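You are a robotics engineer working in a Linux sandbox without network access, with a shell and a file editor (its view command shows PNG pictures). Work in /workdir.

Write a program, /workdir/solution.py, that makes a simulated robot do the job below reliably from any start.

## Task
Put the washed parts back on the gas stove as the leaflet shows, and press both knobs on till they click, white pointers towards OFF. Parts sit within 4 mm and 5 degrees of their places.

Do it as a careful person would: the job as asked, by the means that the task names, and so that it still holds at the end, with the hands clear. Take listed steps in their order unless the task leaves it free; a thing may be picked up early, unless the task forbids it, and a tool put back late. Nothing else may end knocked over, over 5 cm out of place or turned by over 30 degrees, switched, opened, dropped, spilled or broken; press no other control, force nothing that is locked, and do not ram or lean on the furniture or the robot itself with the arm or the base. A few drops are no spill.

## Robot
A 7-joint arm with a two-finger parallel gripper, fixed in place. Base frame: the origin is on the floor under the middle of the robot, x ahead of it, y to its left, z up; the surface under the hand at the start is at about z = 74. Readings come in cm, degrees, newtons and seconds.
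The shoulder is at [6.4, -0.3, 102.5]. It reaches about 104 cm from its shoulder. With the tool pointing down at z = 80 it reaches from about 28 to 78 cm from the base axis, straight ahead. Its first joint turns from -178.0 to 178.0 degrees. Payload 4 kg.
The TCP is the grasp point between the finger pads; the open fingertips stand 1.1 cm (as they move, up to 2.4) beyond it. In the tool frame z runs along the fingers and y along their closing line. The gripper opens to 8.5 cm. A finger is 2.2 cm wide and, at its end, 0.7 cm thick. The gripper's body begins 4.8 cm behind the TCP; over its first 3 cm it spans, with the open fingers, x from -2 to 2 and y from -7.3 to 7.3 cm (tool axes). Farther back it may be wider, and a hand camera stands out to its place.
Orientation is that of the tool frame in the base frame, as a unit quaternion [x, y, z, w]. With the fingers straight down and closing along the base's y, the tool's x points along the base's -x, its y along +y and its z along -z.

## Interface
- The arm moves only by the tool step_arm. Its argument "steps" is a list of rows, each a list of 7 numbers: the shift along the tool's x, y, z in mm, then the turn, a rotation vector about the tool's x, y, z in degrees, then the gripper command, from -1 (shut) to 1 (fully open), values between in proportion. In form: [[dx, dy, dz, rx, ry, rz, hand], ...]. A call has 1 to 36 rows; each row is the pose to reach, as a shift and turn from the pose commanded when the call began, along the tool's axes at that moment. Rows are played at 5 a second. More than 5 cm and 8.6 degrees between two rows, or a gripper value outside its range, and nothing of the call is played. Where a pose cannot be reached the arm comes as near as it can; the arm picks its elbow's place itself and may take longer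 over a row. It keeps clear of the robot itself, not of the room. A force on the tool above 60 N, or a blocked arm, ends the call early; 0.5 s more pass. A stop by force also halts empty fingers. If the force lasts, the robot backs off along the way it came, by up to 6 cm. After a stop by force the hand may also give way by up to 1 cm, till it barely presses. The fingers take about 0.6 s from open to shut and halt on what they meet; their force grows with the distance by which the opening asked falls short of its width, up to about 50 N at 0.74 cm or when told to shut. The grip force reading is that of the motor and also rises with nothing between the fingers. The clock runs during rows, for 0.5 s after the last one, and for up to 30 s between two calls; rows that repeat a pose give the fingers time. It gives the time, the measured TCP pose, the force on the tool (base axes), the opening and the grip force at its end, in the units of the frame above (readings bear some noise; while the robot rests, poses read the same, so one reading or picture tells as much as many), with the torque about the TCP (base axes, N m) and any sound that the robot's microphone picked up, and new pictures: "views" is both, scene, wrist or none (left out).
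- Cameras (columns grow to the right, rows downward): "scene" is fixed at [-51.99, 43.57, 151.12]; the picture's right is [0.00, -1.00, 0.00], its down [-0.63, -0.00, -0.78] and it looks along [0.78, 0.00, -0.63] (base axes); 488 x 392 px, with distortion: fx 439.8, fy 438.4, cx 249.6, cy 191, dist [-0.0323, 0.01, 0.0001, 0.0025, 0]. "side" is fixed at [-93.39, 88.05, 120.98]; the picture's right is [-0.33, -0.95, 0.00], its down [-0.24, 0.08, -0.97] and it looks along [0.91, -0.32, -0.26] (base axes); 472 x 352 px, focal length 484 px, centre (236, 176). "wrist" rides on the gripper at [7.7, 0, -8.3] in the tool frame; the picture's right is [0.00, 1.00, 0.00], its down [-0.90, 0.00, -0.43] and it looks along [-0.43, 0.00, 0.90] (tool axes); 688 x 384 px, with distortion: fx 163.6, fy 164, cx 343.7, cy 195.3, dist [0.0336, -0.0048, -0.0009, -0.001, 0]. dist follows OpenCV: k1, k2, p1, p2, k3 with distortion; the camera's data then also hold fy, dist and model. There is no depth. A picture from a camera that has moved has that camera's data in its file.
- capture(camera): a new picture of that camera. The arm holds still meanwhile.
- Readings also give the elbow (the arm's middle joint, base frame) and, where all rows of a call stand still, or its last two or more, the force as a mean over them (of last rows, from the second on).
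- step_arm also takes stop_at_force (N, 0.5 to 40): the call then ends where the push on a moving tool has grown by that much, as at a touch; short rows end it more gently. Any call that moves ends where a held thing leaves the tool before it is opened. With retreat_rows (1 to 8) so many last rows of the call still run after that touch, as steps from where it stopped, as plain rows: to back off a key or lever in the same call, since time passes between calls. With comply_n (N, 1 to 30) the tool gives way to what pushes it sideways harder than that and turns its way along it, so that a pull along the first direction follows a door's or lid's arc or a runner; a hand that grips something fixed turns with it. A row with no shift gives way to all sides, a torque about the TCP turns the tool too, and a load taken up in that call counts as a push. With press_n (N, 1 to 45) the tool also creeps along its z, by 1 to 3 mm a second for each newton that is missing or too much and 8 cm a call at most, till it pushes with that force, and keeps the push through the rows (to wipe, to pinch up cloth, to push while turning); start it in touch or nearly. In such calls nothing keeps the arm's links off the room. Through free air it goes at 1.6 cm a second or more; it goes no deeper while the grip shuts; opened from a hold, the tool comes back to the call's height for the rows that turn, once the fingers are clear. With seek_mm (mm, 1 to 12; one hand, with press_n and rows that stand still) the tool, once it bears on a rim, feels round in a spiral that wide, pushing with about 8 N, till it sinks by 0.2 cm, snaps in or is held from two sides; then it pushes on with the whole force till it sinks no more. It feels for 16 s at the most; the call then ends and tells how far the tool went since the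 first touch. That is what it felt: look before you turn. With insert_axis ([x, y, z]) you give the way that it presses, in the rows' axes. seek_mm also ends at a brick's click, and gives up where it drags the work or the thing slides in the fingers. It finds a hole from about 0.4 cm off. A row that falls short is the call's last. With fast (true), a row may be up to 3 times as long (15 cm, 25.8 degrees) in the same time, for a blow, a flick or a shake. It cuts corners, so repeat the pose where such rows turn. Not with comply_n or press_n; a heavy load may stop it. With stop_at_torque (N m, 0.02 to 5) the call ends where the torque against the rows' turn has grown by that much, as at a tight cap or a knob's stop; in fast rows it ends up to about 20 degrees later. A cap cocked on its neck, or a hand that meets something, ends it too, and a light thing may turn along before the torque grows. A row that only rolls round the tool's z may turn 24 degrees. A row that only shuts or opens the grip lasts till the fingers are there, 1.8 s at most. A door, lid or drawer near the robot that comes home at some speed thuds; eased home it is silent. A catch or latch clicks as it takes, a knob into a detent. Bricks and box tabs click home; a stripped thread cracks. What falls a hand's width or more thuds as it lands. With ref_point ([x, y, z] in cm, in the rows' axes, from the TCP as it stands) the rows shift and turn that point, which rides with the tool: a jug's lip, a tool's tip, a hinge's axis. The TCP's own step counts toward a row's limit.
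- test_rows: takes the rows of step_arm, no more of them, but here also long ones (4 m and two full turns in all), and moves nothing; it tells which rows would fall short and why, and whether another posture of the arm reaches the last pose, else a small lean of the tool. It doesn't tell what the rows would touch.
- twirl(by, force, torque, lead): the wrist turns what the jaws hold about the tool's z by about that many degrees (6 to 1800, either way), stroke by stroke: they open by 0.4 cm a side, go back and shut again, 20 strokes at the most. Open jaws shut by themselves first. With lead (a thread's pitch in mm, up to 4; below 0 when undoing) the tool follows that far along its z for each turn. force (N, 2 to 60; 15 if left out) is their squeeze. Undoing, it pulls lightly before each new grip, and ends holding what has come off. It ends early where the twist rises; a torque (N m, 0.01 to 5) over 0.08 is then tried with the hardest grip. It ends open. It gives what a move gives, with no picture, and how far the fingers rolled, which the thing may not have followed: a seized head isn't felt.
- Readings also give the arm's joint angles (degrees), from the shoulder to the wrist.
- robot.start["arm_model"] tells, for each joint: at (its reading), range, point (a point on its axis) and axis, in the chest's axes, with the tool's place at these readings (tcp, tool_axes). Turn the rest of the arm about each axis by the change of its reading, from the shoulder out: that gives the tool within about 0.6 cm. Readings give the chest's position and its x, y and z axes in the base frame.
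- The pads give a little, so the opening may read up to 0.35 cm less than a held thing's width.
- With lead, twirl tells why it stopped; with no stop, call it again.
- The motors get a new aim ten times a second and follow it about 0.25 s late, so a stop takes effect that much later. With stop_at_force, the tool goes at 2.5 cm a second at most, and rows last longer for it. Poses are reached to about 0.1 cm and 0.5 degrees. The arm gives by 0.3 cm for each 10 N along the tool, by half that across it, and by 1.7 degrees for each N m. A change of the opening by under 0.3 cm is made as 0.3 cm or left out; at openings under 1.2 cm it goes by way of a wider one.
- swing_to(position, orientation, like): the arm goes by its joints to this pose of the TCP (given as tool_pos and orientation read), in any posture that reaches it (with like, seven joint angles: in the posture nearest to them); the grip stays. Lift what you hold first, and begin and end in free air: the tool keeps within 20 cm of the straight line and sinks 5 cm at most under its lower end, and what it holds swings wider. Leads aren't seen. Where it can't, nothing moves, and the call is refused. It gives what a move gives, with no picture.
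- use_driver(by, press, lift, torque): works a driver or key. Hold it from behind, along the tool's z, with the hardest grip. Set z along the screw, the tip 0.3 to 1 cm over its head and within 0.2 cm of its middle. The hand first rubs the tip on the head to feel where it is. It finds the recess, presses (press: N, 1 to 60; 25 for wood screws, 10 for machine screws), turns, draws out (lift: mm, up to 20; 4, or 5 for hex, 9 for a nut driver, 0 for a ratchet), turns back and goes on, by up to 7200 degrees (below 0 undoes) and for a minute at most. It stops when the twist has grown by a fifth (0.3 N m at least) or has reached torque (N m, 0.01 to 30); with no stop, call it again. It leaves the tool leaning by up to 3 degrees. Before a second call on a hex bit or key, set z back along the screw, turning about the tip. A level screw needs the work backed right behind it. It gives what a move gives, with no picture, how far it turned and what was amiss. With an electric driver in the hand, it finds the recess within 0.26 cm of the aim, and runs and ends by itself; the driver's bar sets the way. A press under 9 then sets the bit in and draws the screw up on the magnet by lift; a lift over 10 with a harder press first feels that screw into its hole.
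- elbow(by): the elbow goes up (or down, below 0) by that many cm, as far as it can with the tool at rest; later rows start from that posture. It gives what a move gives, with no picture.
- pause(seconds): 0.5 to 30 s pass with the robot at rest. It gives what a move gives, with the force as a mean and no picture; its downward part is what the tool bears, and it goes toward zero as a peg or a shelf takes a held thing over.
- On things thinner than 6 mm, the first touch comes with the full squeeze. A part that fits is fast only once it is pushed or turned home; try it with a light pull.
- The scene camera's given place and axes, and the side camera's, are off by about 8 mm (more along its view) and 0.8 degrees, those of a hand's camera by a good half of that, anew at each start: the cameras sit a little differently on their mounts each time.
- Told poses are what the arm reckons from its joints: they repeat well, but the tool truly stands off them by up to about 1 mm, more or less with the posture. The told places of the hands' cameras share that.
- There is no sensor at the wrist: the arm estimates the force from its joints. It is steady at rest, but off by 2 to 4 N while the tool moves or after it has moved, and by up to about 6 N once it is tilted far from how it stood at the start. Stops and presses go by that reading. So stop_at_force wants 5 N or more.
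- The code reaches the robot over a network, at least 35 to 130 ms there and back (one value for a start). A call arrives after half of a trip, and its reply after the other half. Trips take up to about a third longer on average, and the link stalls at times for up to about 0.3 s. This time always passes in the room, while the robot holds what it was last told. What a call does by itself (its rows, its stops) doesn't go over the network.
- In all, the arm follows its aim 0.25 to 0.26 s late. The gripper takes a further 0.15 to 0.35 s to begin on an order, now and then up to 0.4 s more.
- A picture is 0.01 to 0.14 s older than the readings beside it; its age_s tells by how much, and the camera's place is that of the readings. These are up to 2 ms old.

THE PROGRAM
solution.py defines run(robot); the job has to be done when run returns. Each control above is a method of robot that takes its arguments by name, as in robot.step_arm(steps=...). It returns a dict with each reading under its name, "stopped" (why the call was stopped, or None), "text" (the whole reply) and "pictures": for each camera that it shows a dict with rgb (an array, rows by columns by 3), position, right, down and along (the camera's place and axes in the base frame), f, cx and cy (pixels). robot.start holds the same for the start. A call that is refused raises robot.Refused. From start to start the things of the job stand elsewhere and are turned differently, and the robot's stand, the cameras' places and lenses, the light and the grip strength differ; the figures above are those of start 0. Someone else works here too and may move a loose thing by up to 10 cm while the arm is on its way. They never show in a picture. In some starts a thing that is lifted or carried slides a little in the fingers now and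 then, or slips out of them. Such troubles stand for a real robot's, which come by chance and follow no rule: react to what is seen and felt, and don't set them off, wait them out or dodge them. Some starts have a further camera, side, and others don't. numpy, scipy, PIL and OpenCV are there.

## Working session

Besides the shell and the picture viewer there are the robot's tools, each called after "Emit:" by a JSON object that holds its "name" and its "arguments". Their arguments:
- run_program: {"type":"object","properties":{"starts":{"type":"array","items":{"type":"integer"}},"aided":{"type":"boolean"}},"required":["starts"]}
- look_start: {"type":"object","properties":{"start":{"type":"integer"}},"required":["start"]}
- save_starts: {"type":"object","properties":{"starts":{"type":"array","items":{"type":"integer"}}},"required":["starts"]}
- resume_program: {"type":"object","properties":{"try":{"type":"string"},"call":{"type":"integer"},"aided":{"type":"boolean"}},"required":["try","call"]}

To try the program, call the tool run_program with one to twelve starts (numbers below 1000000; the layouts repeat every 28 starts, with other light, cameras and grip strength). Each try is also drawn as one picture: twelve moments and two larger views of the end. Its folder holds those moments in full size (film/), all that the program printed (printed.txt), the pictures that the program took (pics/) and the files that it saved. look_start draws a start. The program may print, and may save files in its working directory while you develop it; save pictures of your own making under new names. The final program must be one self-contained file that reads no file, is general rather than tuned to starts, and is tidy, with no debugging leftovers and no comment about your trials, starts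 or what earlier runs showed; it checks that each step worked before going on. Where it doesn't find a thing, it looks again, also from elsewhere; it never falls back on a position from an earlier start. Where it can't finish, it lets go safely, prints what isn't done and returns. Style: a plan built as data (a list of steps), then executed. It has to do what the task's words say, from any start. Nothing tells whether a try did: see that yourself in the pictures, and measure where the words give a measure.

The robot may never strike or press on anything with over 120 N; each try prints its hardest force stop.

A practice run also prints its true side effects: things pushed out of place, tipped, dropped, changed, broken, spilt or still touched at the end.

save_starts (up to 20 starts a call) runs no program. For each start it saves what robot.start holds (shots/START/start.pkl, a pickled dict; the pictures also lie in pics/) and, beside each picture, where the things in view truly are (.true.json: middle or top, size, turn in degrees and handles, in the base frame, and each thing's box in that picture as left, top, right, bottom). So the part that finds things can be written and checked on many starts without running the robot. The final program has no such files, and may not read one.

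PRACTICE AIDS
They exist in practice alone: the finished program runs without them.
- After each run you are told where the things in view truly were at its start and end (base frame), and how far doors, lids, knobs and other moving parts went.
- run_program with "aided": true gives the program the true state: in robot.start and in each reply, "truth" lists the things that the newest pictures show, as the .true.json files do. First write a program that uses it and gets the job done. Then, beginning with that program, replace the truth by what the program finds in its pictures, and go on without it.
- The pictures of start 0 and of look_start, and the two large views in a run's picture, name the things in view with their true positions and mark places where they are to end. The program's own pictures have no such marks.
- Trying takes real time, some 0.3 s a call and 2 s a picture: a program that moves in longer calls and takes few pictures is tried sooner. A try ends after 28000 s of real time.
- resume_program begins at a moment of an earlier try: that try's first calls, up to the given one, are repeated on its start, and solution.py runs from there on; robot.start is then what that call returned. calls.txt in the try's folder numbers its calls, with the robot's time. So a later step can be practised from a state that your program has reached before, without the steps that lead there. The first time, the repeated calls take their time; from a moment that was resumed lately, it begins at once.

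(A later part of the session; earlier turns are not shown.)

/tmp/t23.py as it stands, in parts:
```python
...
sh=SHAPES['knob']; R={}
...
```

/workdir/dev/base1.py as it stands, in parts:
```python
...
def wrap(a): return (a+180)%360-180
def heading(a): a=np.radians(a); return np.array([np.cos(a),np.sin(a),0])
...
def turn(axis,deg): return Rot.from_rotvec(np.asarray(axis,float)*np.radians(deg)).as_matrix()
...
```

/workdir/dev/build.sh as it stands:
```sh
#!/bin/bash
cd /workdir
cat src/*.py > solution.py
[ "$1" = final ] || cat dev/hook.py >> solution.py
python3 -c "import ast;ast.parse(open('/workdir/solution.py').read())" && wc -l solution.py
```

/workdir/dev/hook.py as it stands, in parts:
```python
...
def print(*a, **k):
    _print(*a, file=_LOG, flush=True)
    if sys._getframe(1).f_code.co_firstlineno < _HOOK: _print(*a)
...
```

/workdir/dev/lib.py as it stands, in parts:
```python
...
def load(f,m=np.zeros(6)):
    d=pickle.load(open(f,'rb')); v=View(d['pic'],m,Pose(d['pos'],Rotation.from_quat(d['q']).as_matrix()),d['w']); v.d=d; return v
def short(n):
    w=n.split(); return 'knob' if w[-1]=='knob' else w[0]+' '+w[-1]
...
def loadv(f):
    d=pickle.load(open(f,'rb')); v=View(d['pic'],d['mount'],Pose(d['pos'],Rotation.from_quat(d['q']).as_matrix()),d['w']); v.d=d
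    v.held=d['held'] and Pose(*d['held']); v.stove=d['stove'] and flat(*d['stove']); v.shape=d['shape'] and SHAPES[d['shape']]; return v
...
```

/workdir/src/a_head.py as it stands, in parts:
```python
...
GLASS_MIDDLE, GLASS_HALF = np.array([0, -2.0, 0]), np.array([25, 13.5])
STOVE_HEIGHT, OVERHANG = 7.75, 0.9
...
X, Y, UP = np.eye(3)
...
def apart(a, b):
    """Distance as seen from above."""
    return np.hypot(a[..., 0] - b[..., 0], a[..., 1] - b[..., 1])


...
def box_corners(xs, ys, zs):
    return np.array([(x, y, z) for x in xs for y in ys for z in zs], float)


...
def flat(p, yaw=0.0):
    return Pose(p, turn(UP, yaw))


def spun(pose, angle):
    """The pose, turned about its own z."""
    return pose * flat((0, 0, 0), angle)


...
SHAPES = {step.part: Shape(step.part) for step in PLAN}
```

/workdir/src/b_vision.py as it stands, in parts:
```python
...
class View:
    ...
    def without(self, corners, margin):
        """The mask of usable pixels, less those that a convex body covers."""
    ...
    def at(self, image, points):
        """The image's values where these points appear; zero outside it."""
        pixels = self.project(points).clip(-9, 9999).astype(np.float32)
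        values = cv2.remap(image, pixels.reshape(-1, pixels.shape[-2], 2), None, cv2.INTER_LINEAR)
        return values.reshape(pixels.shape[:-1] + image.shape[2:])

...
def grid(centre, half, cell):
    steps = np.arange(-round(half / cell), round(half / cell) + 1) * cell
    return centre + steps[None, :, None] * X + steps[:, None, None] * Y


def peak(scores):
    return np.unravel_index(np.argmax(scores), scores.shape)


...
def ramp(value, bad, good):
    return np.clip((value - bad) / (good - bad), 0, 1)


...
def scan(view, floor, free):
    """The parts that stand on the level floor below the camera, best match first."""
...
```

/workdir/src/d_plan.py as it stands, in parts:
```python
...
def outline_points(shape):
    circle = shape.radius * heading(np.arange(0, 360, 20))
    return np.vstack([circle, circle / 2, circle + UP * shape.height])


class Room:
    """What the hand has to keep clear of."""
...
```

```bash
cd /workdir; cat src/d_plan.py; ls runs/022_start115 runs/022_start115/*; cat runs/022_start115/printed.txt
```

```text
# ------------------------------------------------------ clearance and grasps

def hand_points(opening):
    pieces = hand_pieces(opening) + WRIST_PIECES
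    return np.vstack([((p[:, None] + p[None]) / 2)[np.triu_indices(len(p))] for p in pieces])


def outline_points(shape):
    circle = shape.radius * heading(np.arange(0, 360, 20))
    return np.vstack([circle, circle / 2, circle + UP * shape.height])


class Room:
    """What the hand has to keep clear of."""

    def __init__(self, stove):
        self.stove, self.counter = stove, stove.p[2] - STOVE_HEIGHT
        self.loose, self.fitted = [], []
        self.top = stove(GLASS_MIDDLE + box_corners((-25, 25), (-13.5, 13.5), (0,)))[:, :2]

    def extend_top(self):
        """Where a part lies, there is counter."""
        rims = [s.middle + s.radius * heading(np.arange(0, 360, 45)) for s in self.loose if s.score > 0.8]
        self.top = cv2.convexHull(np.vstack([self.top] + [rim[:, :2] for rim in rims]).astype(np.float32))[:, 0]

    def space(self, spot, except_at):
        """How far a place on the counter or on the glass is from the nearest thing or edge."""
        edge = self.beyond_glass(spot).max()
        inside = cv2.pointPolygonTest(self.top.astype(np.float32), tuple(spot[:2]), True)
        things = [apart(spot, middle) - radius for middle, radius, _ in self.posts() if apart(middle, except_at) > 1]
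        return min(things + ([-edge] if self.on_glass(spot) else [edge + OVERHANG, inside + 2]))

    def free_spots(self, radius, except_at):
        """Places on the counter with room for a part of that radius, roomy and near ones first."""
        options = []
        for spot in self.stove(grid(-STOVE_HEIGHT * UP, 60, 3)).reshape(-1, 3):
            space = self.space(spot, except_at)
            if space > radius + 2 and 35 < apart(spot, SHOULDER) < 80:
                options.append((min(space, radius + 8) - apart(spot, except_at) / 15, spot))
        return ranked(options)[:40]

    def posts(self):
        """Parts, stubs and spindles as upright cylinders: middle, radius, top."""
        posts = [(s.middle, s.radius, s.top) for s in self.loose + self.fitted]
        posts += [(self.stove(stub), outer + 0.2, self.stove(stub)[2]) for stub, _, outer in STUBS]
        return posts + [(self.stove(step.seat), 0.5, self.stove.p[2] + SPINDLE_TOP)
                        for step in PLAN if step.part == "knob"]

    def clearance(self, points, except_at=None):
        """The least distance of the points from anything.

        What stands at except_at is left out, and the floor under it may be skimmed."""
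        points = np.reshape(points, (-1, 3))

        def outside(level, above):
            return np.where((level > 0) & (above > 0), np.hypot(level, above), np.maximum(level, above)).min()

        local, height = self.stove.local(points), points[:, 2] - self.counter
        leaflet = np.maximum(np.abs(local[:, 0]) - 30, 15 + 0.5 * height.clip(0, 27) - local[:, 1])
        stove = np.linalg.norm((self.beyond_glass(points) + OVERHANG * ramp(local[:, 2:], -2, -5)).clip(0), axis=1)
        gaps = [height.min(), outside(stove, local[:, 2]), outside(leaflet, height - 28)]
        if except_at is not None:
            gaps[self.on_glass(except_at)] *= 4
        for middle, radius, top in self.posts():
            if except_at is None or apart(middle, except_at) > 1.0:
                gaps.append(outside(apart(points, middle) - radius, points[:, 2] - top))
        return min(gaps)

    def beyond_glass(self, points):
        return np.abs(self.stove.local(points) - GLASS_MIDDLE)[..., :2] - GLASS_HALF

    def on_glass(self, point):
        return bool(self.beyond_glass(point).max() < 0 and point[2] > self.stove.p[2] - 3)

    def way_out(self, part):
        """The level shift that brings a part on the counter out from under the glass's edge."""
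        gaps, sides = self.beyond_glass(part.middle), np.sign(self.stove.local(part.middle) - GLASS_MIDDLE)
        length = 0 if self.on_glass(part.middle) else max(part.radius + 0.7 - gaps.max(), 0)
        return length * (self.stove.R * sides)[:, gaps.argmax()]

    def floor_under(self, point):
        return np.array([*point[:2], self.stove.p[2] if self.on_glass(point) else self.counter])

    def resting_places(self, centre, half):
        """Points 6 cm apart on whatever a part may have fallen on: the counter, the glass or a burner."""
        places = []
        for spot in grid(np.array([*centre[:2], self.stove.p[2]]), half, 6).reshape(-1, 3):
            levels = {self.floor_under(spot + 3 * heading(angle))[2] for angle in range(0, 360, 45)}
            burner = [s.top for s in self.fitted if s.shape.kind in ("cup", "ring") and apart(s.middle, spot) < 6]
            places += [np.array([*spot[:2], z]) for z in [*levels, *sorted(burner)[-1:]]]
        return places

    def accounts_for(self, shape, pose):
        """Whether what looks like this part may be one of those that are known to be there."""
        middle = pose(shape.middle)
        known = self.loose + [s for s in self.fitted if middle[2] < s.middle[2] + 0.5]
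        return any(apart(s.middle, middle) < 1.5 and s.radius > shape.radius - 2 for s in known)

    def forget(self, point):
        self.loose = [s for s in self.loose if np.linalg.norm(s.middle - point) > 1.0]

    def viewpoint(self, target, height, lean=0):
        """A tool pose with the camera that high over a point, or as much higher as keeps the hand clear."""
        for more in range(0, 30, 2):
            tool = viewpoint(target, height + more, lean)
            if self.clearance(tool(hand_points(OPEN))) > 2:
                return tool
        raise Trouble("there is no room for the hand over a place that has to be looked at")

    def route(self, start, goal, body, stride):
        """A way up, across and down again, as low as leaves the body (tool frame points) clear of things."""
        def raised(pose, z):
            return within_reach(pose + UP * max(z - pose.p[2], 0))

        for z in min(start.p[2], goal.p[2]) + np.arange(0, 36, 1.5):
            a, b = raised(start, z), raised(goal, z)
            for inward in (0, 4, 8, 12) if z > goal.p[2] and apart(a.p, b.p) > 25 else (0,):
                across = arc(a, b, stride, inward)
                if self.clearance([pose(body) for pose in across]) > 1.5:
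                    up = [raised(pose, 0) for pose in straight(start, start + UP * (a.p - start.p)[2], 2.5)]
                    down = [raised(pose, 0) for pose in straight(goal + UP * (b.p - goal.p)[2], goal, 2.5)]
                    return up + across + down
        raise Trouble("there is no clear way for the hand")


# For each kind of part: the width that is pinched, the opening to come in with, the height of the
# fingertips over the part's underside, and how far over its seat it may first meet something.
Handling = namedtuple("Handling", "width opening tip entry")
TRAY_WALL_SLOPE = 17.5
BACK_OFF = 4.0


def handling(shape):
    across = 2 * shape.radius
    return {"tray": Handling(0.45, 1.7, 0.7, 1.8),
            "cup": Handling(across, across + 1.1, 0.9, 0.9),
            "ring": Handling(across, across + 1.1, 0.5, 0.6),
            "cap": Handling(across, across + 1.1, 0.62, 0.6),
            "support": Handling(0.4, 2.4, 5.2, 1.6),
            "knob": Handling(3.25, 4.7, 0.55, 1.2)}[shape.kind]


def grasps(shape):
    """The ways to hold a part, as (cost, tool pose in the part's frame)."""
    h = handling(shape)
    options = []

    def add(cost, tip, axes):
        options.append((cost, Pose(tip - fingertip(h.width) * axes[:, 2], axes)))

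    if shape.kind == "tray":
        for angle in range(0, 360, 15):
            for side in (-1, 1):
                axes = turn(heading(angle + 90), TRAY_WALL_SLOPE) @ pointing_down(angle + 90 * side)
                add(0, (shape.radius - 0.35) * heading(angle) + h.tip * UP, axes)
    elif shape.kind == "support":
        for angle in range(0, 360, 90):
            for lean in range(0, 61, 10):
                for side in (0, 180):
                    tip = 0.4 * np.sin(np.radians(lean)) * heading(angle + side) + h.tip * UP
                    for r, cost in ((shape.radius - 2.7, 0), (shape.radius - 1.2, 1.0)):
                        add(cost + lean / 10, r * heading(angle) + tip, pointing_down(angle + side, lean))
    else:
        for angle in range(0, 360, 10):
            for lean in (0, 8, 16, 24, 32, 40, -8, -16):
                slant = np.sin(np.radians(lean))
                tip = np.clip(1.5 * slant, -0.5, 0.5) * heading(angle) + (h.tip + 0.9 * abs(slant)) * UP
                add(abs(lean) / 4, tip, pointing_down(angle, lean))
    return options


def backed_off(tool, by=BACK_OFF):
    return tool + tool.R[:, 2] * -by


def grasp_cost(room, shape, part, grasp, rise):
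    """How awkward it is for the hand to be at a part in that grasp and to lift it; infinite if it can't."""
    tool = part * grasp
    if not all(reachable(pose, 0.4) for pose in (tool, backed_off(tool), tool + UP * rise)):
        return np.inf
    body = hand_points(handling(shape).opening)
    way_in = [backed_off(tool, by) for by in (0, 1.5, 3)] + [backed_off(tool) + 3 * UP]
    gap = room.clearance([pose(body) for pose in way_in], part(shape.middle))
    joints = np.abs(posture(tool))
    strain = (joints[4] / 50) ** 2 + 2 * ramp(joints[5], 25, 10) + (joints[6] / 110) ** 2
    hidden = behind_stove(room.stove, backed_off(tool)(CAMERA_ON_TOOL), part(shape.points[::9])).mean()
    return np.inf if gap < 0.1 else 12 * max(0.8 - gap, 0) + strain + 3 * hidden


def seat_turns(shape, seat):
    """The poses in which a part counts as lying on a seat."""
    return [spun(seat, yaw) for yaw in range(0, 360, shape.period or 15)]


def choose_grasp(room, shape, part, goals, rise):
    """The best (grasp, goal) for taking a part to one of the goal poses, or None."""
    best = (np.inf, None)
    for cost, grasp in sorted(grasps(shape), key=lambda option: option[0]):
        if cost >= best[0]:
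            break
        cost += grasp_cost(room, shape, part, grasp, 2.5)
        if cost < best[0]:
            usable = [goal for goal in goals if reachable(goal * grasp + UP * rise, 0.4)]
            for goal in sorted(usable, key=lambda g: np.abs(posture(g * grasp))[[4, 6]] @ (2, 1))[:3]:
                total = cost + grasp_cost(room, shape, goal, grasp, rise)
                if total < best[0]:
                    best = (total, (grasp, goal))
    return best[1]


# A part on its edge falls upright from under the first tilt, and stays on its side at the second.
BALANCE = {"tray": (70, None), "cup": (70, None), "ring": (75, None), "cap": (75, None),
           "support": (40, None), "knob": (40, 96)}


def pinches(shape):
    """Where a part can be pinched from any side: the place and the closing line, in its frame."""
    waist = {"cup": 1.65, "ring": 0.9, "cap": 1.0, "knob": 1.25}.get(shape.kind)
    return [(waist * UP, line) for line in heading(np.arange(0, 360, 10))] if waist else []


def leaning_grasps(shape, part):
    """The grasps of a part in any attitude, as (lean, tool pose in the part's frame)."""
    h, floor = handling(shape), shape.lowest(part)
    fingers = np.vstack(hand_pieces(h.width)[1::3])
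    for place, line in pinches(shape):
        y = part.R @ line
        if abs(y[2]) < 0.3:
            x = unit(np.cross(y, -UP))
            for lean in range(-50, 66, 5):
                axes = np.c_[x, y, np.cross(x, y)] @ turn(Y, lean)
                tool = Pose(part(place) + (0.7 - fingertip(h.width)) * axes[:, 2], axes)
                lift = max(floor + 0.2 - tool(fingers)[:, 2].min(), 0)
                if lift < 1.1:
                    yield lean, part.inverse() * (tool + UP * lift)


def choose_turn(room, shape, part):
    """A grasp, and a pose on the counter, that bring a fallen part nearer to upright; or None."""
    (topple, side), picks = BALANCE[shape.kind], {}
    for lean, grasp in leaning_grasps(shape, part):
        cost = grasp_cost(room, shape, part, grasp, 2.5)
        if cost < 12:
            picks.setdefault(lean, []).append((cost + abs(lean) / 40, grasp))
    body, options = hand_points(handling(shape).opening), []
    for cost, grasp in (pick for group in picks.values() for pick in sorted(group, key=lambda g: g[0])[:4]):
        for lean in range(-60, 71, 5):
            rest = shape.resting(pointing_down(0, lean) @ grasp.R.T, np.zeros(3))
            if (rest * grasp)(body)[:, 2].min() < 0.3:
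                continue
            rest += 2.0 * (rest.R[:, 2] * (X + Y))  # it will fall towards its underside
            if rest.tilt <= topple + 1:
                options.append((cost + abs(lean) / 40 + rest.tilt / 8, grasp, rest))
            elif side and part.tilt > side + 30 and abs(rest.tilt - side) < 3:
                options.append((cost + abs(lean) / 40 + 20, grasp, rest))
            elif abs(rest.tilt - part.tilt) < 3:
                options.append((cost + abs(lean) / 40 + 40, grasp, rest))
    spots = room.free_spots(shape.radius + 1, part(shape.middle))
    for _, grasp, rest in sorted(options, key=lambda option: option[0]):
        for spot in spots:
            goals = [flat(spot, bearing(spot - SHOULDER) + yaw) * rest for yaw in range(0, 360, 20)]
            goals = [goal for goal in goals if reachable(goal * grasp, 0.4)]
            for goal in sorted(goals, key=lambda g: np.abs(posture(g * grasp))[[4, 6]] @ (2, 1))[:4]:
                if grasp_cost(room, shape, goal, grasp, 3) < 8:
                    return grasp, goal
    return None


def choose_push(room, part):
    """A tool pose with the closed fingertips behind a part, and a shift that pushes it into the open; or None."""
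    floor, body, options = room.floor_under(part.middle), hand_points(0), []
    for shift in np.vstack([length * heading(np.arange(0, 360, 5)) for length in (6, 12)]):
        spaces = [room.space(floor + shift * t, floor) for t in np.linspace(0, 1, 6)]
        behind = floor - (part.radius + 1.7) * unit(shift)
        if min(spaces) > min(spaces[0], part.radius) - 0.1 and room.space(behind, floor) > 1:
            merit = min(spaces[-1], part.radius + 4) - apart(floor + shift, SHOULDER) / 5
            options += [(merit - np.hypot(side, back) / 12, (behind, shift, side, back))
                        for side in range(-45, 46, 15) for back in range(-45, 46, 15)]
    for (behind, shift, side, back), yaw in itertools.product(ranked(options), (0, 90, 180, 270)):
        axes = turn(UP, bearing(shift)) @ turn(Y, back) @ turn(X, side) @ pointing_down(yaw)
        tool = Pose(behind - max(back, 0) / 40 * unit(shift) - fingertip(0) * axes[:, 2], axes)
        tool += UP * (floor[2] + 0.6 - tool(body)[:, 2].min())
        way_in = [backed_off(tool) + 3 * UP, backed_off(tool), backed_off(tool, 2), tool]
        way_on = [tool + shift / 2, tool + shift, backed_off(tool + shift)]
        if (all(reachable(pose, 0.4) for pose in way_in + way_on)
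                and room.clearance([pose(body) for pose in way_in]) > 0.2
                and room.clearance([pose(body) for pose in way_on], floor) > 0.2):
            return tool, shift
    return None


def viewpoint(target, height, lean=0):
    """A tool pose that puts the camera over a point, or as near to that as the arm reaches."""
    angle = bearing(target - SHOULDER)
    for short in (0, 3, 6, 9, 13, 18, 24):
        for more in (0, 10, 20, 30):
            for roll in (0, 50, -50, 90, -90):
                axes = turn(heading(angle + 90), -lean - more) @ pointing_down(angle + roll)
                tool = Pose(target + UP * height - short * heading(angle) - axes @ CAMERA_ON_TOOL, axes)
                if reachable(tool, 0.5):
                    return tool
    raise Trouble("a place that has to be looked at is out of reach")


def calibration_poses(stove):
    """Tool poses that show each stub to the camera from many sides."""
    attitudes = [(-130, 0, 0), (-70, 25, 0), (-30, 0, -20), (0, 30, 0), (30, 0, 20), (80, 10, 0), (130, 20, 0)]
    poses = []
    for (stub, _, _), order in zip(STUBS, (-1, 1)):
        angle = bearing(stove(stub) - SHOULDER)
        for roll, lean, side in attitudes[::order]:
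            axes = turn(heading(angle + 90), -lean) @ turn(heading(angle), side) @ pointing_down(angle + roll)
            sight = axes @ (-0.15, 0, 1)
            poses.append(within_reach(Pose(stove(stub) + sight * 16 / sight[2] - axes @ CAMERA_ON_TOOL, axes)))
    return poses


runs/022_start115/calls.txt
runs/022_start115/film.png
runs/022_start115/printed.txt
runs/022_start115/solution.py

runs/022_start115:
calls.txt
film.png
printed.txt
solution.py
Stopped: the large support was not found. Not done: left pan support, right pan support, left knob, right knob.
```

Emit:
{"name": "run_program", "arguments": {"starts": [115], "aided": true}}

```text
start 115: the program ran to its end; ended at 635 s after 411 calls; force stops 0; side effects: none; picture: runs/023_start115/film.png
truly, at the start (base frame, cm): gas stove middle [54.1, 44.4, 78.8], turned -43.0 degrees; large drip tray middle [68.9, 2.9, 74.8], turned 94.0 degrees; large burner cup middle [37.5, 28.7, 75.2], turned -126.0 degrees; large brass burner ring middle [46.7, 12.0, 74.9], turned -135.0 degrees; large burner cap middle [19.4, 44.0, 74.8], turned -57.0 degrees; large pan support middle [27.0, 76.8, 77.4], turned -94.0 degrees; small drip tray middle [14.4, 55.0, 74.8], turned 43.0 degrees; small burner cup middle [42.5, 18.7, 75.2], turned 38.0 degrees; small brass burner ring middle [30.8, 36.3, 74.9], turned 132.0 degrees; small burner cap middle [51.7, 4.9, 74.8], turned -56.0 degrees; small pan support middle [86.8, 21.0, 77.4], turned -25.0 degrees; stove knob middle [8.7, 64.7, 75.1], turned -103.0 degrees; stove knob middle [78.0, -10.8, 75.1], turned 0.0 degrees
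truly, at the end (base frame, cm): gas stove middle [54.1, 44.4, 78.8], turned -43.0 degrees; large drip tray middle [44.7, 54.2, 82.6], turned 159.0 degrees; large burner cup middle [44.9, 54.3, 83.8], turned -107.0 degrees; large brass burner ring middle [44.8, 54.3, 85.3], turned -103.0 degrees; large burner cap middle [44.7, 54.3, 86.3], turned -69.0 degrees; large pan support middle [44.8, 54.3, 85.2], turned -133.0 degrees; small drip tray middle [64.4, 35.9, 82.6], turned 14.0 degrees; small burner cup middle [64.6, 36.0, 83.8], turned 85.0 degrees; small brass burner ring middle [64.7, 36.0, 85.3], turned 104.0 degrees; small burner cap middle [64.7, 36.0, 86.3], turned -39.0 degrees; small pan support middle [64.6, 35.8, 85.2], turned 47.0 degrees; stove knob middle [43.6, 39.2, 83.0], turned -43.0 degrees; stove knob middle [49.7, 33.5, 83.0], turned -42.0 degrees
All parts are back on the stove.
```

```bash
cd /workdir; ls runs | tail -3; ls runs/023_start115 | head -80; grep -n -E "scan|survey|SEARCH|==|mount" runs/023_start115/log.txt | cut -c1-330 | head -70
```

```text
022_start120
022_start121
023_start115
calls.txt
film
film.png
log.txt
pics
printed.txt
solution.py
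v001_find_stove.pkl
v002_find_stove.pkl
v003_find_stove.pkl
v004_find_stove.pkl
v005_find_stove.pkl
v006_find_stove.pkl
v007_find_stove.pkl
v008_find_stove.pkl
v009_find_stove.pkl
v010_find_stove.pkl
v011_find_stove.pkl
v012_find_stove.pkl
v013_find_stove.pkl
v014_find_stove.pkl
v015_find_stove.pkl
v016_inspect.pkl
v017_inspect.pkl
v018_inspect.pkl
v019_inspect.pkl
v020_inspect.pkl
v021_inspect.pkl
v022_take.pkl
v023_measure_held.pkl
v024_measure_held.pkl
v025_check.pkl
v026_check.pkl
v027_check.pkl
v028_inspect.pkl
v029_take.pkl
v030_measure_held.pkl
v031_measure_held.pkl
v032_check.pkl
v033_check.pkl
v034_check.pkl
v035_inspect.pkl
v036_take.pkl
v037_measure_held.pkl
v038_measure_held.pkl
v039_check.pkl
v040_check.pkl
v041_check.pkl
v042_inspect.pkl
v043_take.pkl
v044_measure_held.pkl
v045_measure_held.pkl
v046_check.pkl
v047_check.pkl
v048_check.pkl
v049_inspect.pkl
v050_take.pkl
v051_measure_held.pkl
v052_measure_held.pkl
v053_check.pkl
v054_check.pkl
v055_check.pkl
v056_inspect.pkl
v057_take.pkl
v058_measure_held.pkl
v059_measure_held.pkl
v060_check.pkl
v061_check.pkl
v062_check.pkl
v063_inspect.pkl
v064_take.pkl
v065_measure_held.pkl
v066_measure_held.pkl
v067_check.pkl
v068_check.pkl
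v069_check.pkl
v070_inspect.pkl
v071_take.pkl
v072_measure_held.pkl
v073_measure_held.pkl
1:mount [-0.24  0.2  -0.76 -0.29  0.22  0.09] stove [54.7  45.08 81.73] -42.82 [([54.1, 44.4, 78.8], -43.0)] [54.07 44.4  81.73]
2:  v16 scan [('small tray', 1.15), ('small support', 0.7)]
3:  v17 scan [('small tray', 1.1), ('knob', 1.0), ('large cap', 0.99), ('small ring', 0.82)]
4:  v18 scan [('small tray', 1.21), ('large ring', 1.12), ('large cup', 1.08), ('small cap', 1.0), ('large cap', 0.97), ('small ring', 0.9), ('large tray', 0.87), ('small cup', 0.87)]
5:  v19 scan [('large tray', 1.09), ('knob', 1.02), ('small support', 1.01), ('large ring', 0.92), ('small cap', 0.91)]
6:  v20 scan [('large tray', 0.74), ('small cap', 0.69)]
7:survey 13 [('small support', 0.7), ('knob', 1.0), ('small tray', 1.21), ('large ring', 1.12), ('large cup', 1.08), ('large cap', 0.97), ('small ring', 0.9), ('small cup', 0.87), ('large tray', 1.09), ('knob', 1.02), ('small cap', 0.91), ('large tray', 0.74), ('small cap', 0.69)]
8:== left drip tray t=78.5 joints [17.8, 53.3, 14.5, 37.7, -13.8, 64.9, 4.9]
9:  v21 scan [('knob', 1.14), ('large tray', 0.97), ('small cap', 0.96), ('small ring', 0.77)]
16:== right drip tray t=125.6 joints [52.2, 45.4, 8.0, 66.2, -5.9, 68.5, 3.8]
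17:  v28 scan [('knob', 1.17), ('small tray', 1.09), ('small ring', 1.06), ('large cap', 0.99)]
24:== left burner cup t=169.2 joints [29.2, 48.3, 8.5, 60.3, -6.7, 71.7, 4.0]
25:  v35 scan [('large cup', 1.25), ('small ring', 1.08), ('large ring', 1.06), ('small cup', 0.99), ('large cap', 0.81)]
32:== right burner cup t=207.9 joints [48.6, 45.2, 0.7, 64.9, -0.5, 69.9, 0.7]
33:  v42 scan [('small cup', 1.23), ('large ring', 1.08), ('small cap', 0.97), ('small ring', 0.96)]
40:== left brass ring t=243.0 joints [28.5, 48.0, 6.9, 59.4, -5.4, 72.8, 3.5]
41:  v49 scan [('large ring', 1.13), ('small cap', 1.0)]
48:== right brass ring t=278.1 joints [48.0, 44.4, 0.1, 63.0, -0.3, 72.7, 0.3]
49:  v56 scan [('small ring', 1.23), ('large cap', 0.92)]
56:== left burner cap t=316.3 joints [26.7, 47.1, 3.5, 57.8, -3.0, 74.9, 1.6]
57:  v63 scan [('large cap', 1.01)]
63:== right burner cap t=356.7 joints [45.9, 43.8, -4.8, 62.4, 3.5, 73.9, -2.1]
64:  v70 scan [('small cap', 0.99)]
70:== left pan support t=397.4 joints [26.1, 46.7, 1.4, 56.4, -1.0, 76.8, 0.3]
71:  v77 scan [('large support', 0.92)]
72:  v78 scan [('knob', 1.01)]
73:  v79 scan []
74:  v80 scan [('knob', 1.02), ('small support', 0.97)]
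75:  v81 scan [('small support', 0.78), ('small cap', 0.69)]
76:survey 5 [('large support', 0.92), ('knob', 1.01), ('knob', 1.02), ('small support', 0.78), ('small cap', 0.69)]
77:  v82 scan [('large support', 1.01)]
84:== right pan support t=465.3 joints [51.7, 43.6, 7.4, 62.3, -5.2, 74.4, 3.3]
85:  v89 scan [('small support', 0.9)]
91:== left knob t=509.8 joints [29.9, 46.7, 10.9, 56.4, -8.5, 77.4, 5.2]
92:  v96 scan [('knob', 1.07)]
105:== right knob t=567.6 joints [44.0, 30.3, 8.3, 95.4, -5.4, 54.4, 5.1]
106:  v103 scan [('knob', 1.04)]
```

```bash
cd /workdir; grep -c . runs/022_start115/calls.txt; sed -n 1,3p runs/022_start115/calls.txt | cut -c1-200; cat /tmp/t16.py /tmp/t17.py; cat dev/mkresume.py
```

```text
385
1 8.3 s swing_to
2 9.7 s step_arm
3 9.7 s capture
exec(open('/workdir/dev/lib.py').read())
from collections import defaultdict
R=defaultdict(list); miss=[]; false=[]
for r in sorted(glob.glob('runs/012*'))[int(sys.argv[1])::2]:
    for f in sorted(glob.glob(r+'/v*inspect*'))[:24]:
        v=loadv(f); room=Room(v.stove)
        free=v.without(room.stove(GLASS_MIDDLE + box_corners((-25, 25), (-13.5, 13.5), (0, -7))), 1)
        found=scan(v,room.counter,free); T=[t for t in v.d['truth'] or [] if short(t['name']) in SHAPES and t['centre'][2]<80]
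        if not T: continue
        h=v.camera.p[2]-74
        for s in found:
            ts=[t for t in T if short(t['name'])==s.shape.name and apart(s.middle,np.array(t['centre']))<1]
            if ts: R[s.shape.kind,h>32].append(s.score)
            else: false.append((f[5:24],s.shape.name,round(s.score,2),room.stove.local(s.middle).round()))
        for t in T:
            c=np.array(t['centre'])
            if apart(c,v.camera.p)<0.35*h and not any(apart(s.middle,c)<1 and s.shape.name==short(t['name']) for s in found): miss.append((f[5:24],t['name'],round(h),round(apart(c,v.camera.p))))
for k in sorted(R): print(k,len(R[k]),np.percentile(R[k],[0,10,50,90]))
print('miss',miss); print('false',false)
exec(open('/workdir/dev/lib.py').read())
ims=[]
_m=measure
def measure(view,shape,c,**k):
    o=_m(view,shape,c,**k)
    if shape.kind=='support': print('   ',shape.name,room.stove.local(c),round(o[1],2),round(o[0].yaw))
    return o
for a in sys.argv[1:]:
    r,n=a.split(':'); n=int(n)
    v=loadv(vfile(r,n)); room=Room(v.stove); print(r,n,[(t['name'],room.stove.local(t['centre']),t['yaw']) for t in v.d['truth'] if 'support' in t['name']])
    free=v.without(room.stove(GLASS_MIDDLE + box_corners((-25, 25), (-13.5, 13.5), (0, -7))), 1)
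    found=scan(v,room.counter,free); print([(s.shape.name,round(float(s.score),2)) for s in found])
    ims.append(draw(v,[(s.shape,s.pose) for s in found],2)[:,200:1176])
sheet(ims,2)
# usage: mkresume.py RUN FIRST_STEP 'extra code'
import sys,glob,pickle,subprocess
run,first=sys.argv[1],int(sys.argv[2]); extra=sys.argv[3] if len(sys.argv)>3 else 'pass'
d=pickle.load(open(sorted(glob.glob(f'/workdir/runs/{run}/v*.pkl'))[-1],'rb'))
subprocess.run(['/workdir/dev/build.sh'])
open('/workdir/solution.py','a').write(f'''

def run(robot):
    robot.start.setdefault("pictures", {{}})
    job = Job(robot); job.arm.mount = np.array({d['mount'].tolist()}); job.room = room = Room(flat({d['stove'][0].tolist()}, {float(d['stove'][1])}))
    room.fitted = [Sighting(SHAPES[s.part], room.stove * flat(s.seat, 90)) for s in PLAN[:{first}]]
    room.top = room.stove(box_corners((-52, 52), (-29, 8), (0,)))[[0, 1, 3, 2], :2]
    steps = PLAN[{first}:]
'''+''.join('    '+l+'\n' for l in extra.split('\n'))+'''    for step in steps: job.do(step)
    job.withdraw()
''')
```

```bash
cd /workdir; python3 /tmp/t17.py 023_start115:16 023_start115:77 023_start115:20 023_start115:81
```

```text
023_start115 16 [('large pan support', array([-41.87,   4.44,  -4.33]), -94.0), ('small pan support', array([39.92,  4.15, -4.33]), -25.0)]
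    large support [-41.85   4.27  -7.75] 0.43 86
    small support [-41.83   4.87  -7.75] 0.44 -4
[('small tray', 1.15), ('small support', 0.7)]
023_start115 77 [('large pan support', array([-41.87,   4.44,  -4.33]), -94.0), ('small pan support', array([39.92,  4.15, -4.33]), -25.0)]
    large support [-41.72   4.25  -7.75] 0.57 86
    small support [-42.17   4.73  -7.75] 0.44 86
[('large support', 0.92)]
023_start115 20 [('large pan support', array([-41.87,   4.44,  -4.33]), -94.0), ('small pan support', array([39.92,  4.15, -4.33]), -25.0)]
    large support [40.73  4.4  -7.75] 0.42 65
    small support [39.94  3.97 -7.75] 0.41 67
[('large tray', 0.74), ('small cap', 0.69)]
023_start115 81 [('large pan support', array([-41.87,   4.44,  -4.33]), -94.0), ('small pan support', array([39.92,  4.15, -4.33]), -25.0)]
    large support [40.84  4.26 -7.75] 0.41 65
    small support [39.91  3.99 -7.75] 0.49 66
[('small support', 0.78), ('small cap', 0.69)]
```

View /workdir/pics/a.png

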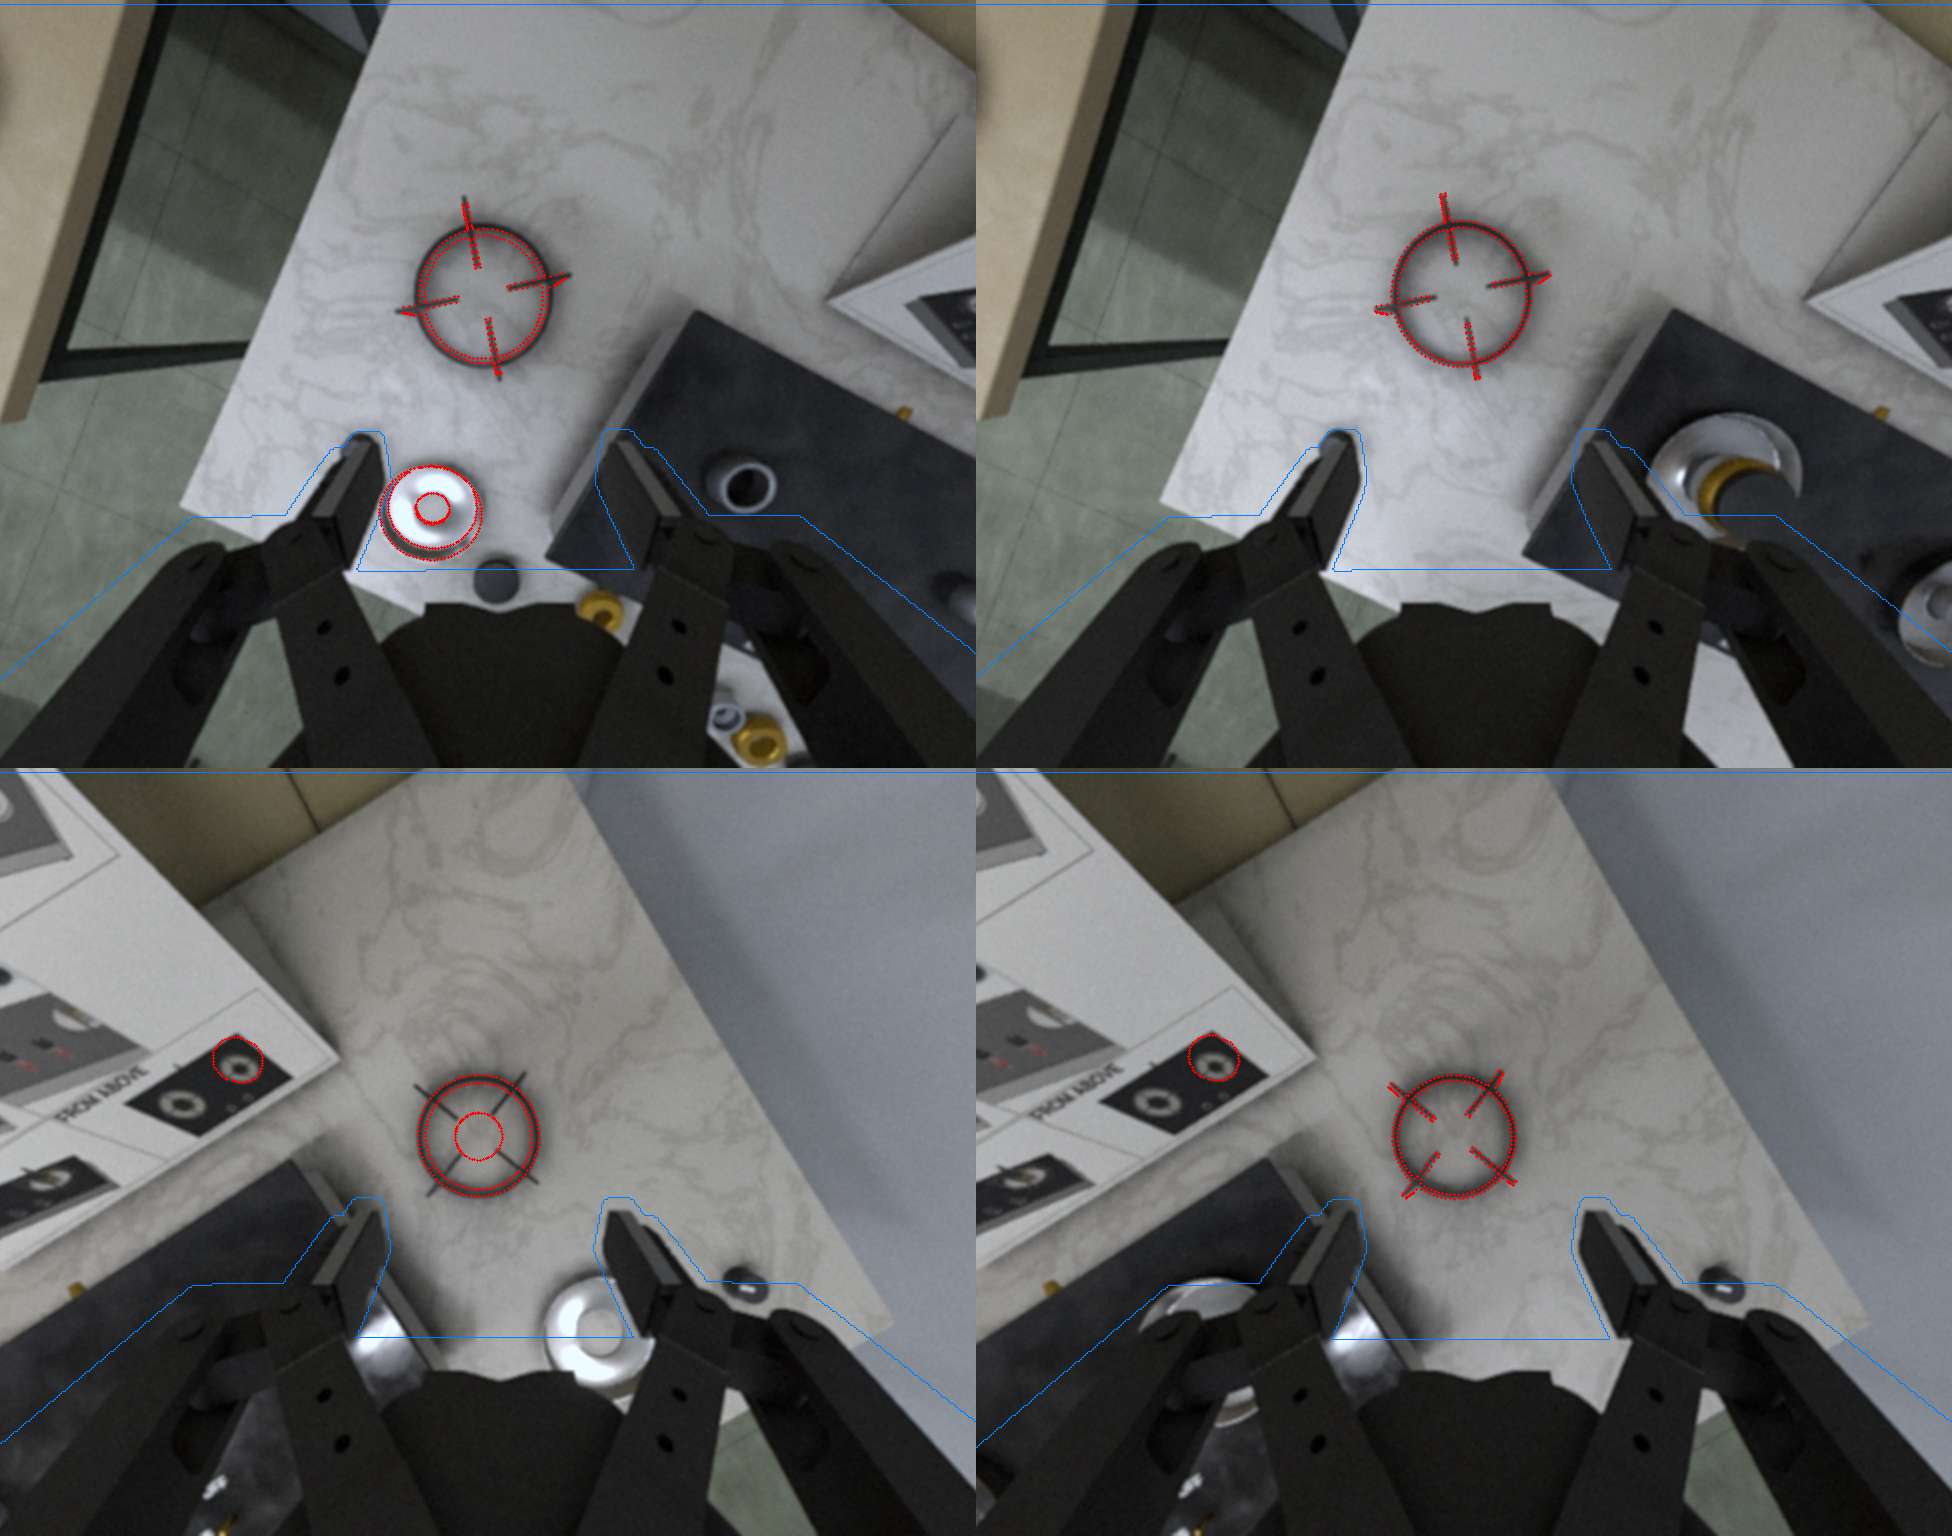

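```bash
cd /workdir; grep capture runs/022_start115/calls.txt | awk '{printf "%s:%s ", $1, $2} END {print ""; print NR}' | cut -c 700-; grep capture runs/023_start115/calls.txt | awk '{printf "%s:%s ", $1, $2} END {print ""; print NR}' | cut -c 700-; nproc; ls runs/*/v*inspect* | wc -l
```

```text
5:411.6 267:416.2 269:420.9 271:425.5 273:430.4 275:439.4 277:442.0 279:444.6 281:477.0 283:479.1 285:481.1 287:507.2 289:509.2 291:511.2 293:537.1 295:539.4 297:541.6 299:573.6 301:575.6 303:577.6 306:602.9 309:606.1 312:609.0 314:635.0 316:637.2 318:639.5 320:672.8 322:674.9 324:676.9 326:702.0 328:704.0 330:706.0 332:733.6 334:736.2 336:738.8 338:772.6 340:774.6 342:776.7 344:797.5 346:799.5 348:801.5 350:829.7 352:831.9 354:834.1 356:867.7 358:869.7 360:871.8 362:897.7 364:899.9 366:902.1 368:927.6 370:930.1 372:932.5 374:966.1 376:968.1 378:970.1 380:991.5 382:993.5 384:995.5 

264:402.3 266:406.4 268:410.9 270:415.3 272:419.8 274:427.5 276:432.7 285:442.8 287:448.5 296:461.7 298:463.5 300:465.3 302:469.9 304:475.6 314:486.8 316:492.4 325:506.2 327:508.0 329:509.8 331:515.3 333:521.0 341:530.5 343:537.9 363:564.0 365:565.9 367:567.7 370:572.8 372:578.8 380:588.2 383:597.1 406:628.5 408:630.6 410:632.4 

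2
764
```

```bash
cd /workdir; cat > /tmp/t30.py <<'EOF'
exec(open('/workdir/dev/lib.py').read())
from collections import Counter
import multiprocessing as mp
cv2.setNumThreads(1)
def work(f):
    d=pickle.load(open(f,'rb'))
    T=[t for t in d['truth'] or [] if short(t['name']) in SHAPES and t['centre'][2]<80]
    if not any('support' in t['name'] for t in T): return []
    v=loadv(f); room=Room(v.stove); h=v.camera.p[2]-74
    T=[t for t in T if 'support' in t['name'] and apart(np.array(t['centre']),v.camera.p)<0.45*h]
    if not T: return []
    free=v.without(room.stove(GLASS_MIDDLE + box_corners((-25, 25), (-13.5, 13.5), (0, -7))), 1)
    found=scan(v,room.counter,free); out=[]
    for t in T:
        c=np.array(t['centre']); sh=SHAPES[short(t['name'])]
        vis=v.at(free,flat([*c[:2],74])(outline_points(sh))).mean()
        near=[s for s in found if apart(s.middle,c)<2]
        out.append((f[5:25],sh.name,round(h),round(float(vis),2),near[0].shape.name if near else None, round(float(near[0].score),2) if near else 0, round(float(apart(near[0].middle,c)),2) if near else 0, round(wrap(near[0].pose.yaw-t['yaw'],90),1) if near else 0))
    return out
fs=[f for f in sorted(glob.glob('runs/*/v*inspect*')) if f[5:8]>='012']
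with mp.Pool(int(sys.argv[1])) as p: R=sum(p.map(work,fs,4),[])
pickle.dump(R,open('/tmp/R30.pkl','wb'))
print(len(R)); print(Counter((r[1],r[4]) for r in R if r[3]>.9))
ok=[r for r in R if r[1]==r[4] and r[3]>.9]
print('score',np.percentile([r[5] for r in ok],[0,5,25,50,95]),'err',np.percentile([r[6] for r in ok],[50,90,100]),'yaw',np.percentile([abs(r[7]) for r in ok],[50,90,100]))
for r in R:
    if r[1]!=r[4] and r[3]>.8: print(r)
EOF
time OMP_NUM_THREADS=1 python3 /tmp/t30.py $(nproc)
```

```text
126
Counter({('small support', 'small support'): 56, ('large support', 'large support'): 55, ('small support', 'large tray'): 3, ('large support', 'small support'): 2})
score [0.7  0.8  0.94 0.97 1.07] err [0.08 0.16 0.35] yaw [0.3 0.5 2. ]
('012_start8/v016_insp', 'large support', 36, 1.0, 'small support', 0.73, 0.06, np.float64(-0.3))
('013_start11/v049_ins', 'small support', 36, 1.0, 'large tray', 0.76, 0.17, np.float64(43.0))
('013_start15/v020_ins', 'small support', 36, 0.99, 'large tray', 0.65, 0.0, np.float64(-45.0))
('023_start115/v016_in', 'large support', 37, 1.0, 'small support', 0.7, 0.04, np.float64(-0.2))
('023_start115/v020_in', 'small support', 37, 1.0, 'large tray', 0.74, 0.13, np.float64(25.0))
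real	2m58.211s
user	5m43.238s
sys	0m4.646s
```

```bash
cd /workdir; cat /tmp/ed.py; cp -r src dev/src_v1; cat > /tmp/t31.py <<'EOF'
exec(open('/workdir/dev/lib.py').read())
import multiprocessing as mp
cv2.setNumThreads(1)
def bars(shape):
    r=shape.radius
    ring=(r-0.93)*heading(np.arange(0,360,5))+0.65*UP
    arm=np.array([(x,0,6.4) for x in np.linspace(r-4.9,r-0.3,14)]+[(r-0.5,0,z) for z in (2,3,4,5)])
    return np.vstack([ring]+[arm@turn(UP,a) for a in (0,90,180,270)])
def trace(view,shape,centre):
    ground=cv2.morphologyEx(view.grey,cv2.MORPH_CLOSE,np.ones((15,15)))
    dark=view.free*(1-view.grey/(ground+1))
    B=bars(shape); pose=flat(centre)
    for half,cell,yaws in ((0.8,0.16,np.arange(0,90,3)),(0.15,0.03,np.arange(-2,2.1,.5))):
        shifts=grid(np.zeros(3),half,cell).reshape(-1,3)
        sc=np.array([view.at(dark,spun(pose,y)(B)+shifts[:,None]).mean(1) for y in yaws])
        i,j=peak(sc); pose=spun(pose,yaws[i])+shifts[j]
    val=view.at(dark,pose(B)); seen=view.at(view.free,pose(B))>.5
    return pose,val[seen].mean(),ramp(val[seen],0.15,0.4).mean(),np.percentile(val[seen],20)
def work(f):
    d=pickle.load(open(f,'rb'))
    T=[t for t in d['truth'] or [] if short(t['name']) in SHAPES and t['centre'][2]<80]
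    if not T: return []
    v=loadv(f); h=v.camera.p[2]-74; out=[]
    for t in T:
        if not ('support' in t['name'] or 'tray' in t['name']): continue
        c=np.array([*t['centre'][:2],v.stove.p[2]-STOVE_HEIGHT])
        if apart(c,v.camera.p)>0.9*h or v.at(v.free,flat(c)(outline_points(SHAPES['large support']))).mean()<.8: continue
        for n in ('large support','small support'):
            p,a,b,q=trace(v,SHAPES[n],c+[.3,-.2,0])
            out.append((f[5:25],short(t['name']),n,h,apart(c,v.camera.p),a,b,q,apart(p.p,c),abs(wrap(p.yaw-t['yaw'],90))))
    return out
fs=[f for f in sorted(glob.glob('runs/*/v*inspect*')) if f[5:8]>='012']
with mp.Pool(2) as p: R=sum(p.map(work,fs,4),[])
for key in sorted({r[1:3] for r in R}):
    A=np.array([r[3:] for r in R if r[1:3]==key]); print(key,len(A))
    for k,n in ((2,'mean'),(3,'ramp'),(4,'p20'),(5,'err'),(6,'yaw')):
        if k<5 or key[0]==key[1]: print('    ',n,np.percentile(A[:,k],[0,5,50,95,100]))
EOF
time OMP_NUM_THREADS=1 python3 /tmp/t31.py
```

```text
def sub(p,old,new):
    p='/workdir/'+p; s=open(p).read(); assert s.count(old)==1,(p,s.count(old),old); open(p,'w').write(s.replace(old,new))
a,b,c,d,e='src/a_head.py','src/b_vision.py','src/c_arm.py','src/d_plan.py','src/e_job.py'
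('large support', 'large support') 60
     mean [0.52 0.55 0.6  0.68 0.71]
     ramp [0.97 0.99 1.   1.   1.  ]
     p20 [0.47 0.49 0.55 0.65 0.67]
     err [0.01 0.01 0.08 0.18 0.24]
     yaw [0.  0.  0.5 0.5 0.5]
('large support', 'small support') 60
     mean [0.4  0.42 0.45 0.54 0.56]
     ramp [0.73 0.74 0.81 0.87 0.9 ]
     p20 [0.18 0.22 0.28 0.33 0.36]
('large tray', 'large support') 61
     mean [0.15 0.16 0.2  0.26 0.27]
     ramp [0.2  0.22 0.28 0.4  0.43]
     p20 [0.01 0.02 0.04 0.09 0.09]
('large tray', 'small support') 61
     mean [0.21 0.23 0.28 0.35 0.36]
     ramp [0.36 0.4  0.49 0.59 0.61]
     p20 [0.02 0.03 0.06 0.11 0.13]
('small support', 'large support') 61
     mean [0.29 0.31 0.35 0.43 0.48]
     ramp [0.49 0.51 0.55 0.65 0.7 ]
     p20 [0.03 0.04 0.09 0.16 0.19]
('small support', 'small support') 61
     mean [0.52 0.53 0.61 0.68 0.69]
     ramp [0.96 0.97 1.   1.   1.  ]
     p20 [0.44 0.45 0.56 0.64 0.65]
     err [0.01 0.02 0.1  0.19 0.46]
     yaw [0.  0.  0.  0.5 0.5]
('small tray', 'large support') 59
     mean [0.12 0.13 0.16 0.19 0.24]
     ramp [0.17 0.17 0.21 0.28 0.38]
     p20 [0.01 0.01 0.02 0.04 0.09]
('small tray', 'small support') 59
     mean [0.17 0.18 0.2  0.25 0.27]
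     ramp [0.22 0.24 0.27 0.36 0.45]
     p20 [0.02 0.02 0.05 0.09 0.11]
real	0m11.736s
user	0m19.007s
sys	0m1.377s
```

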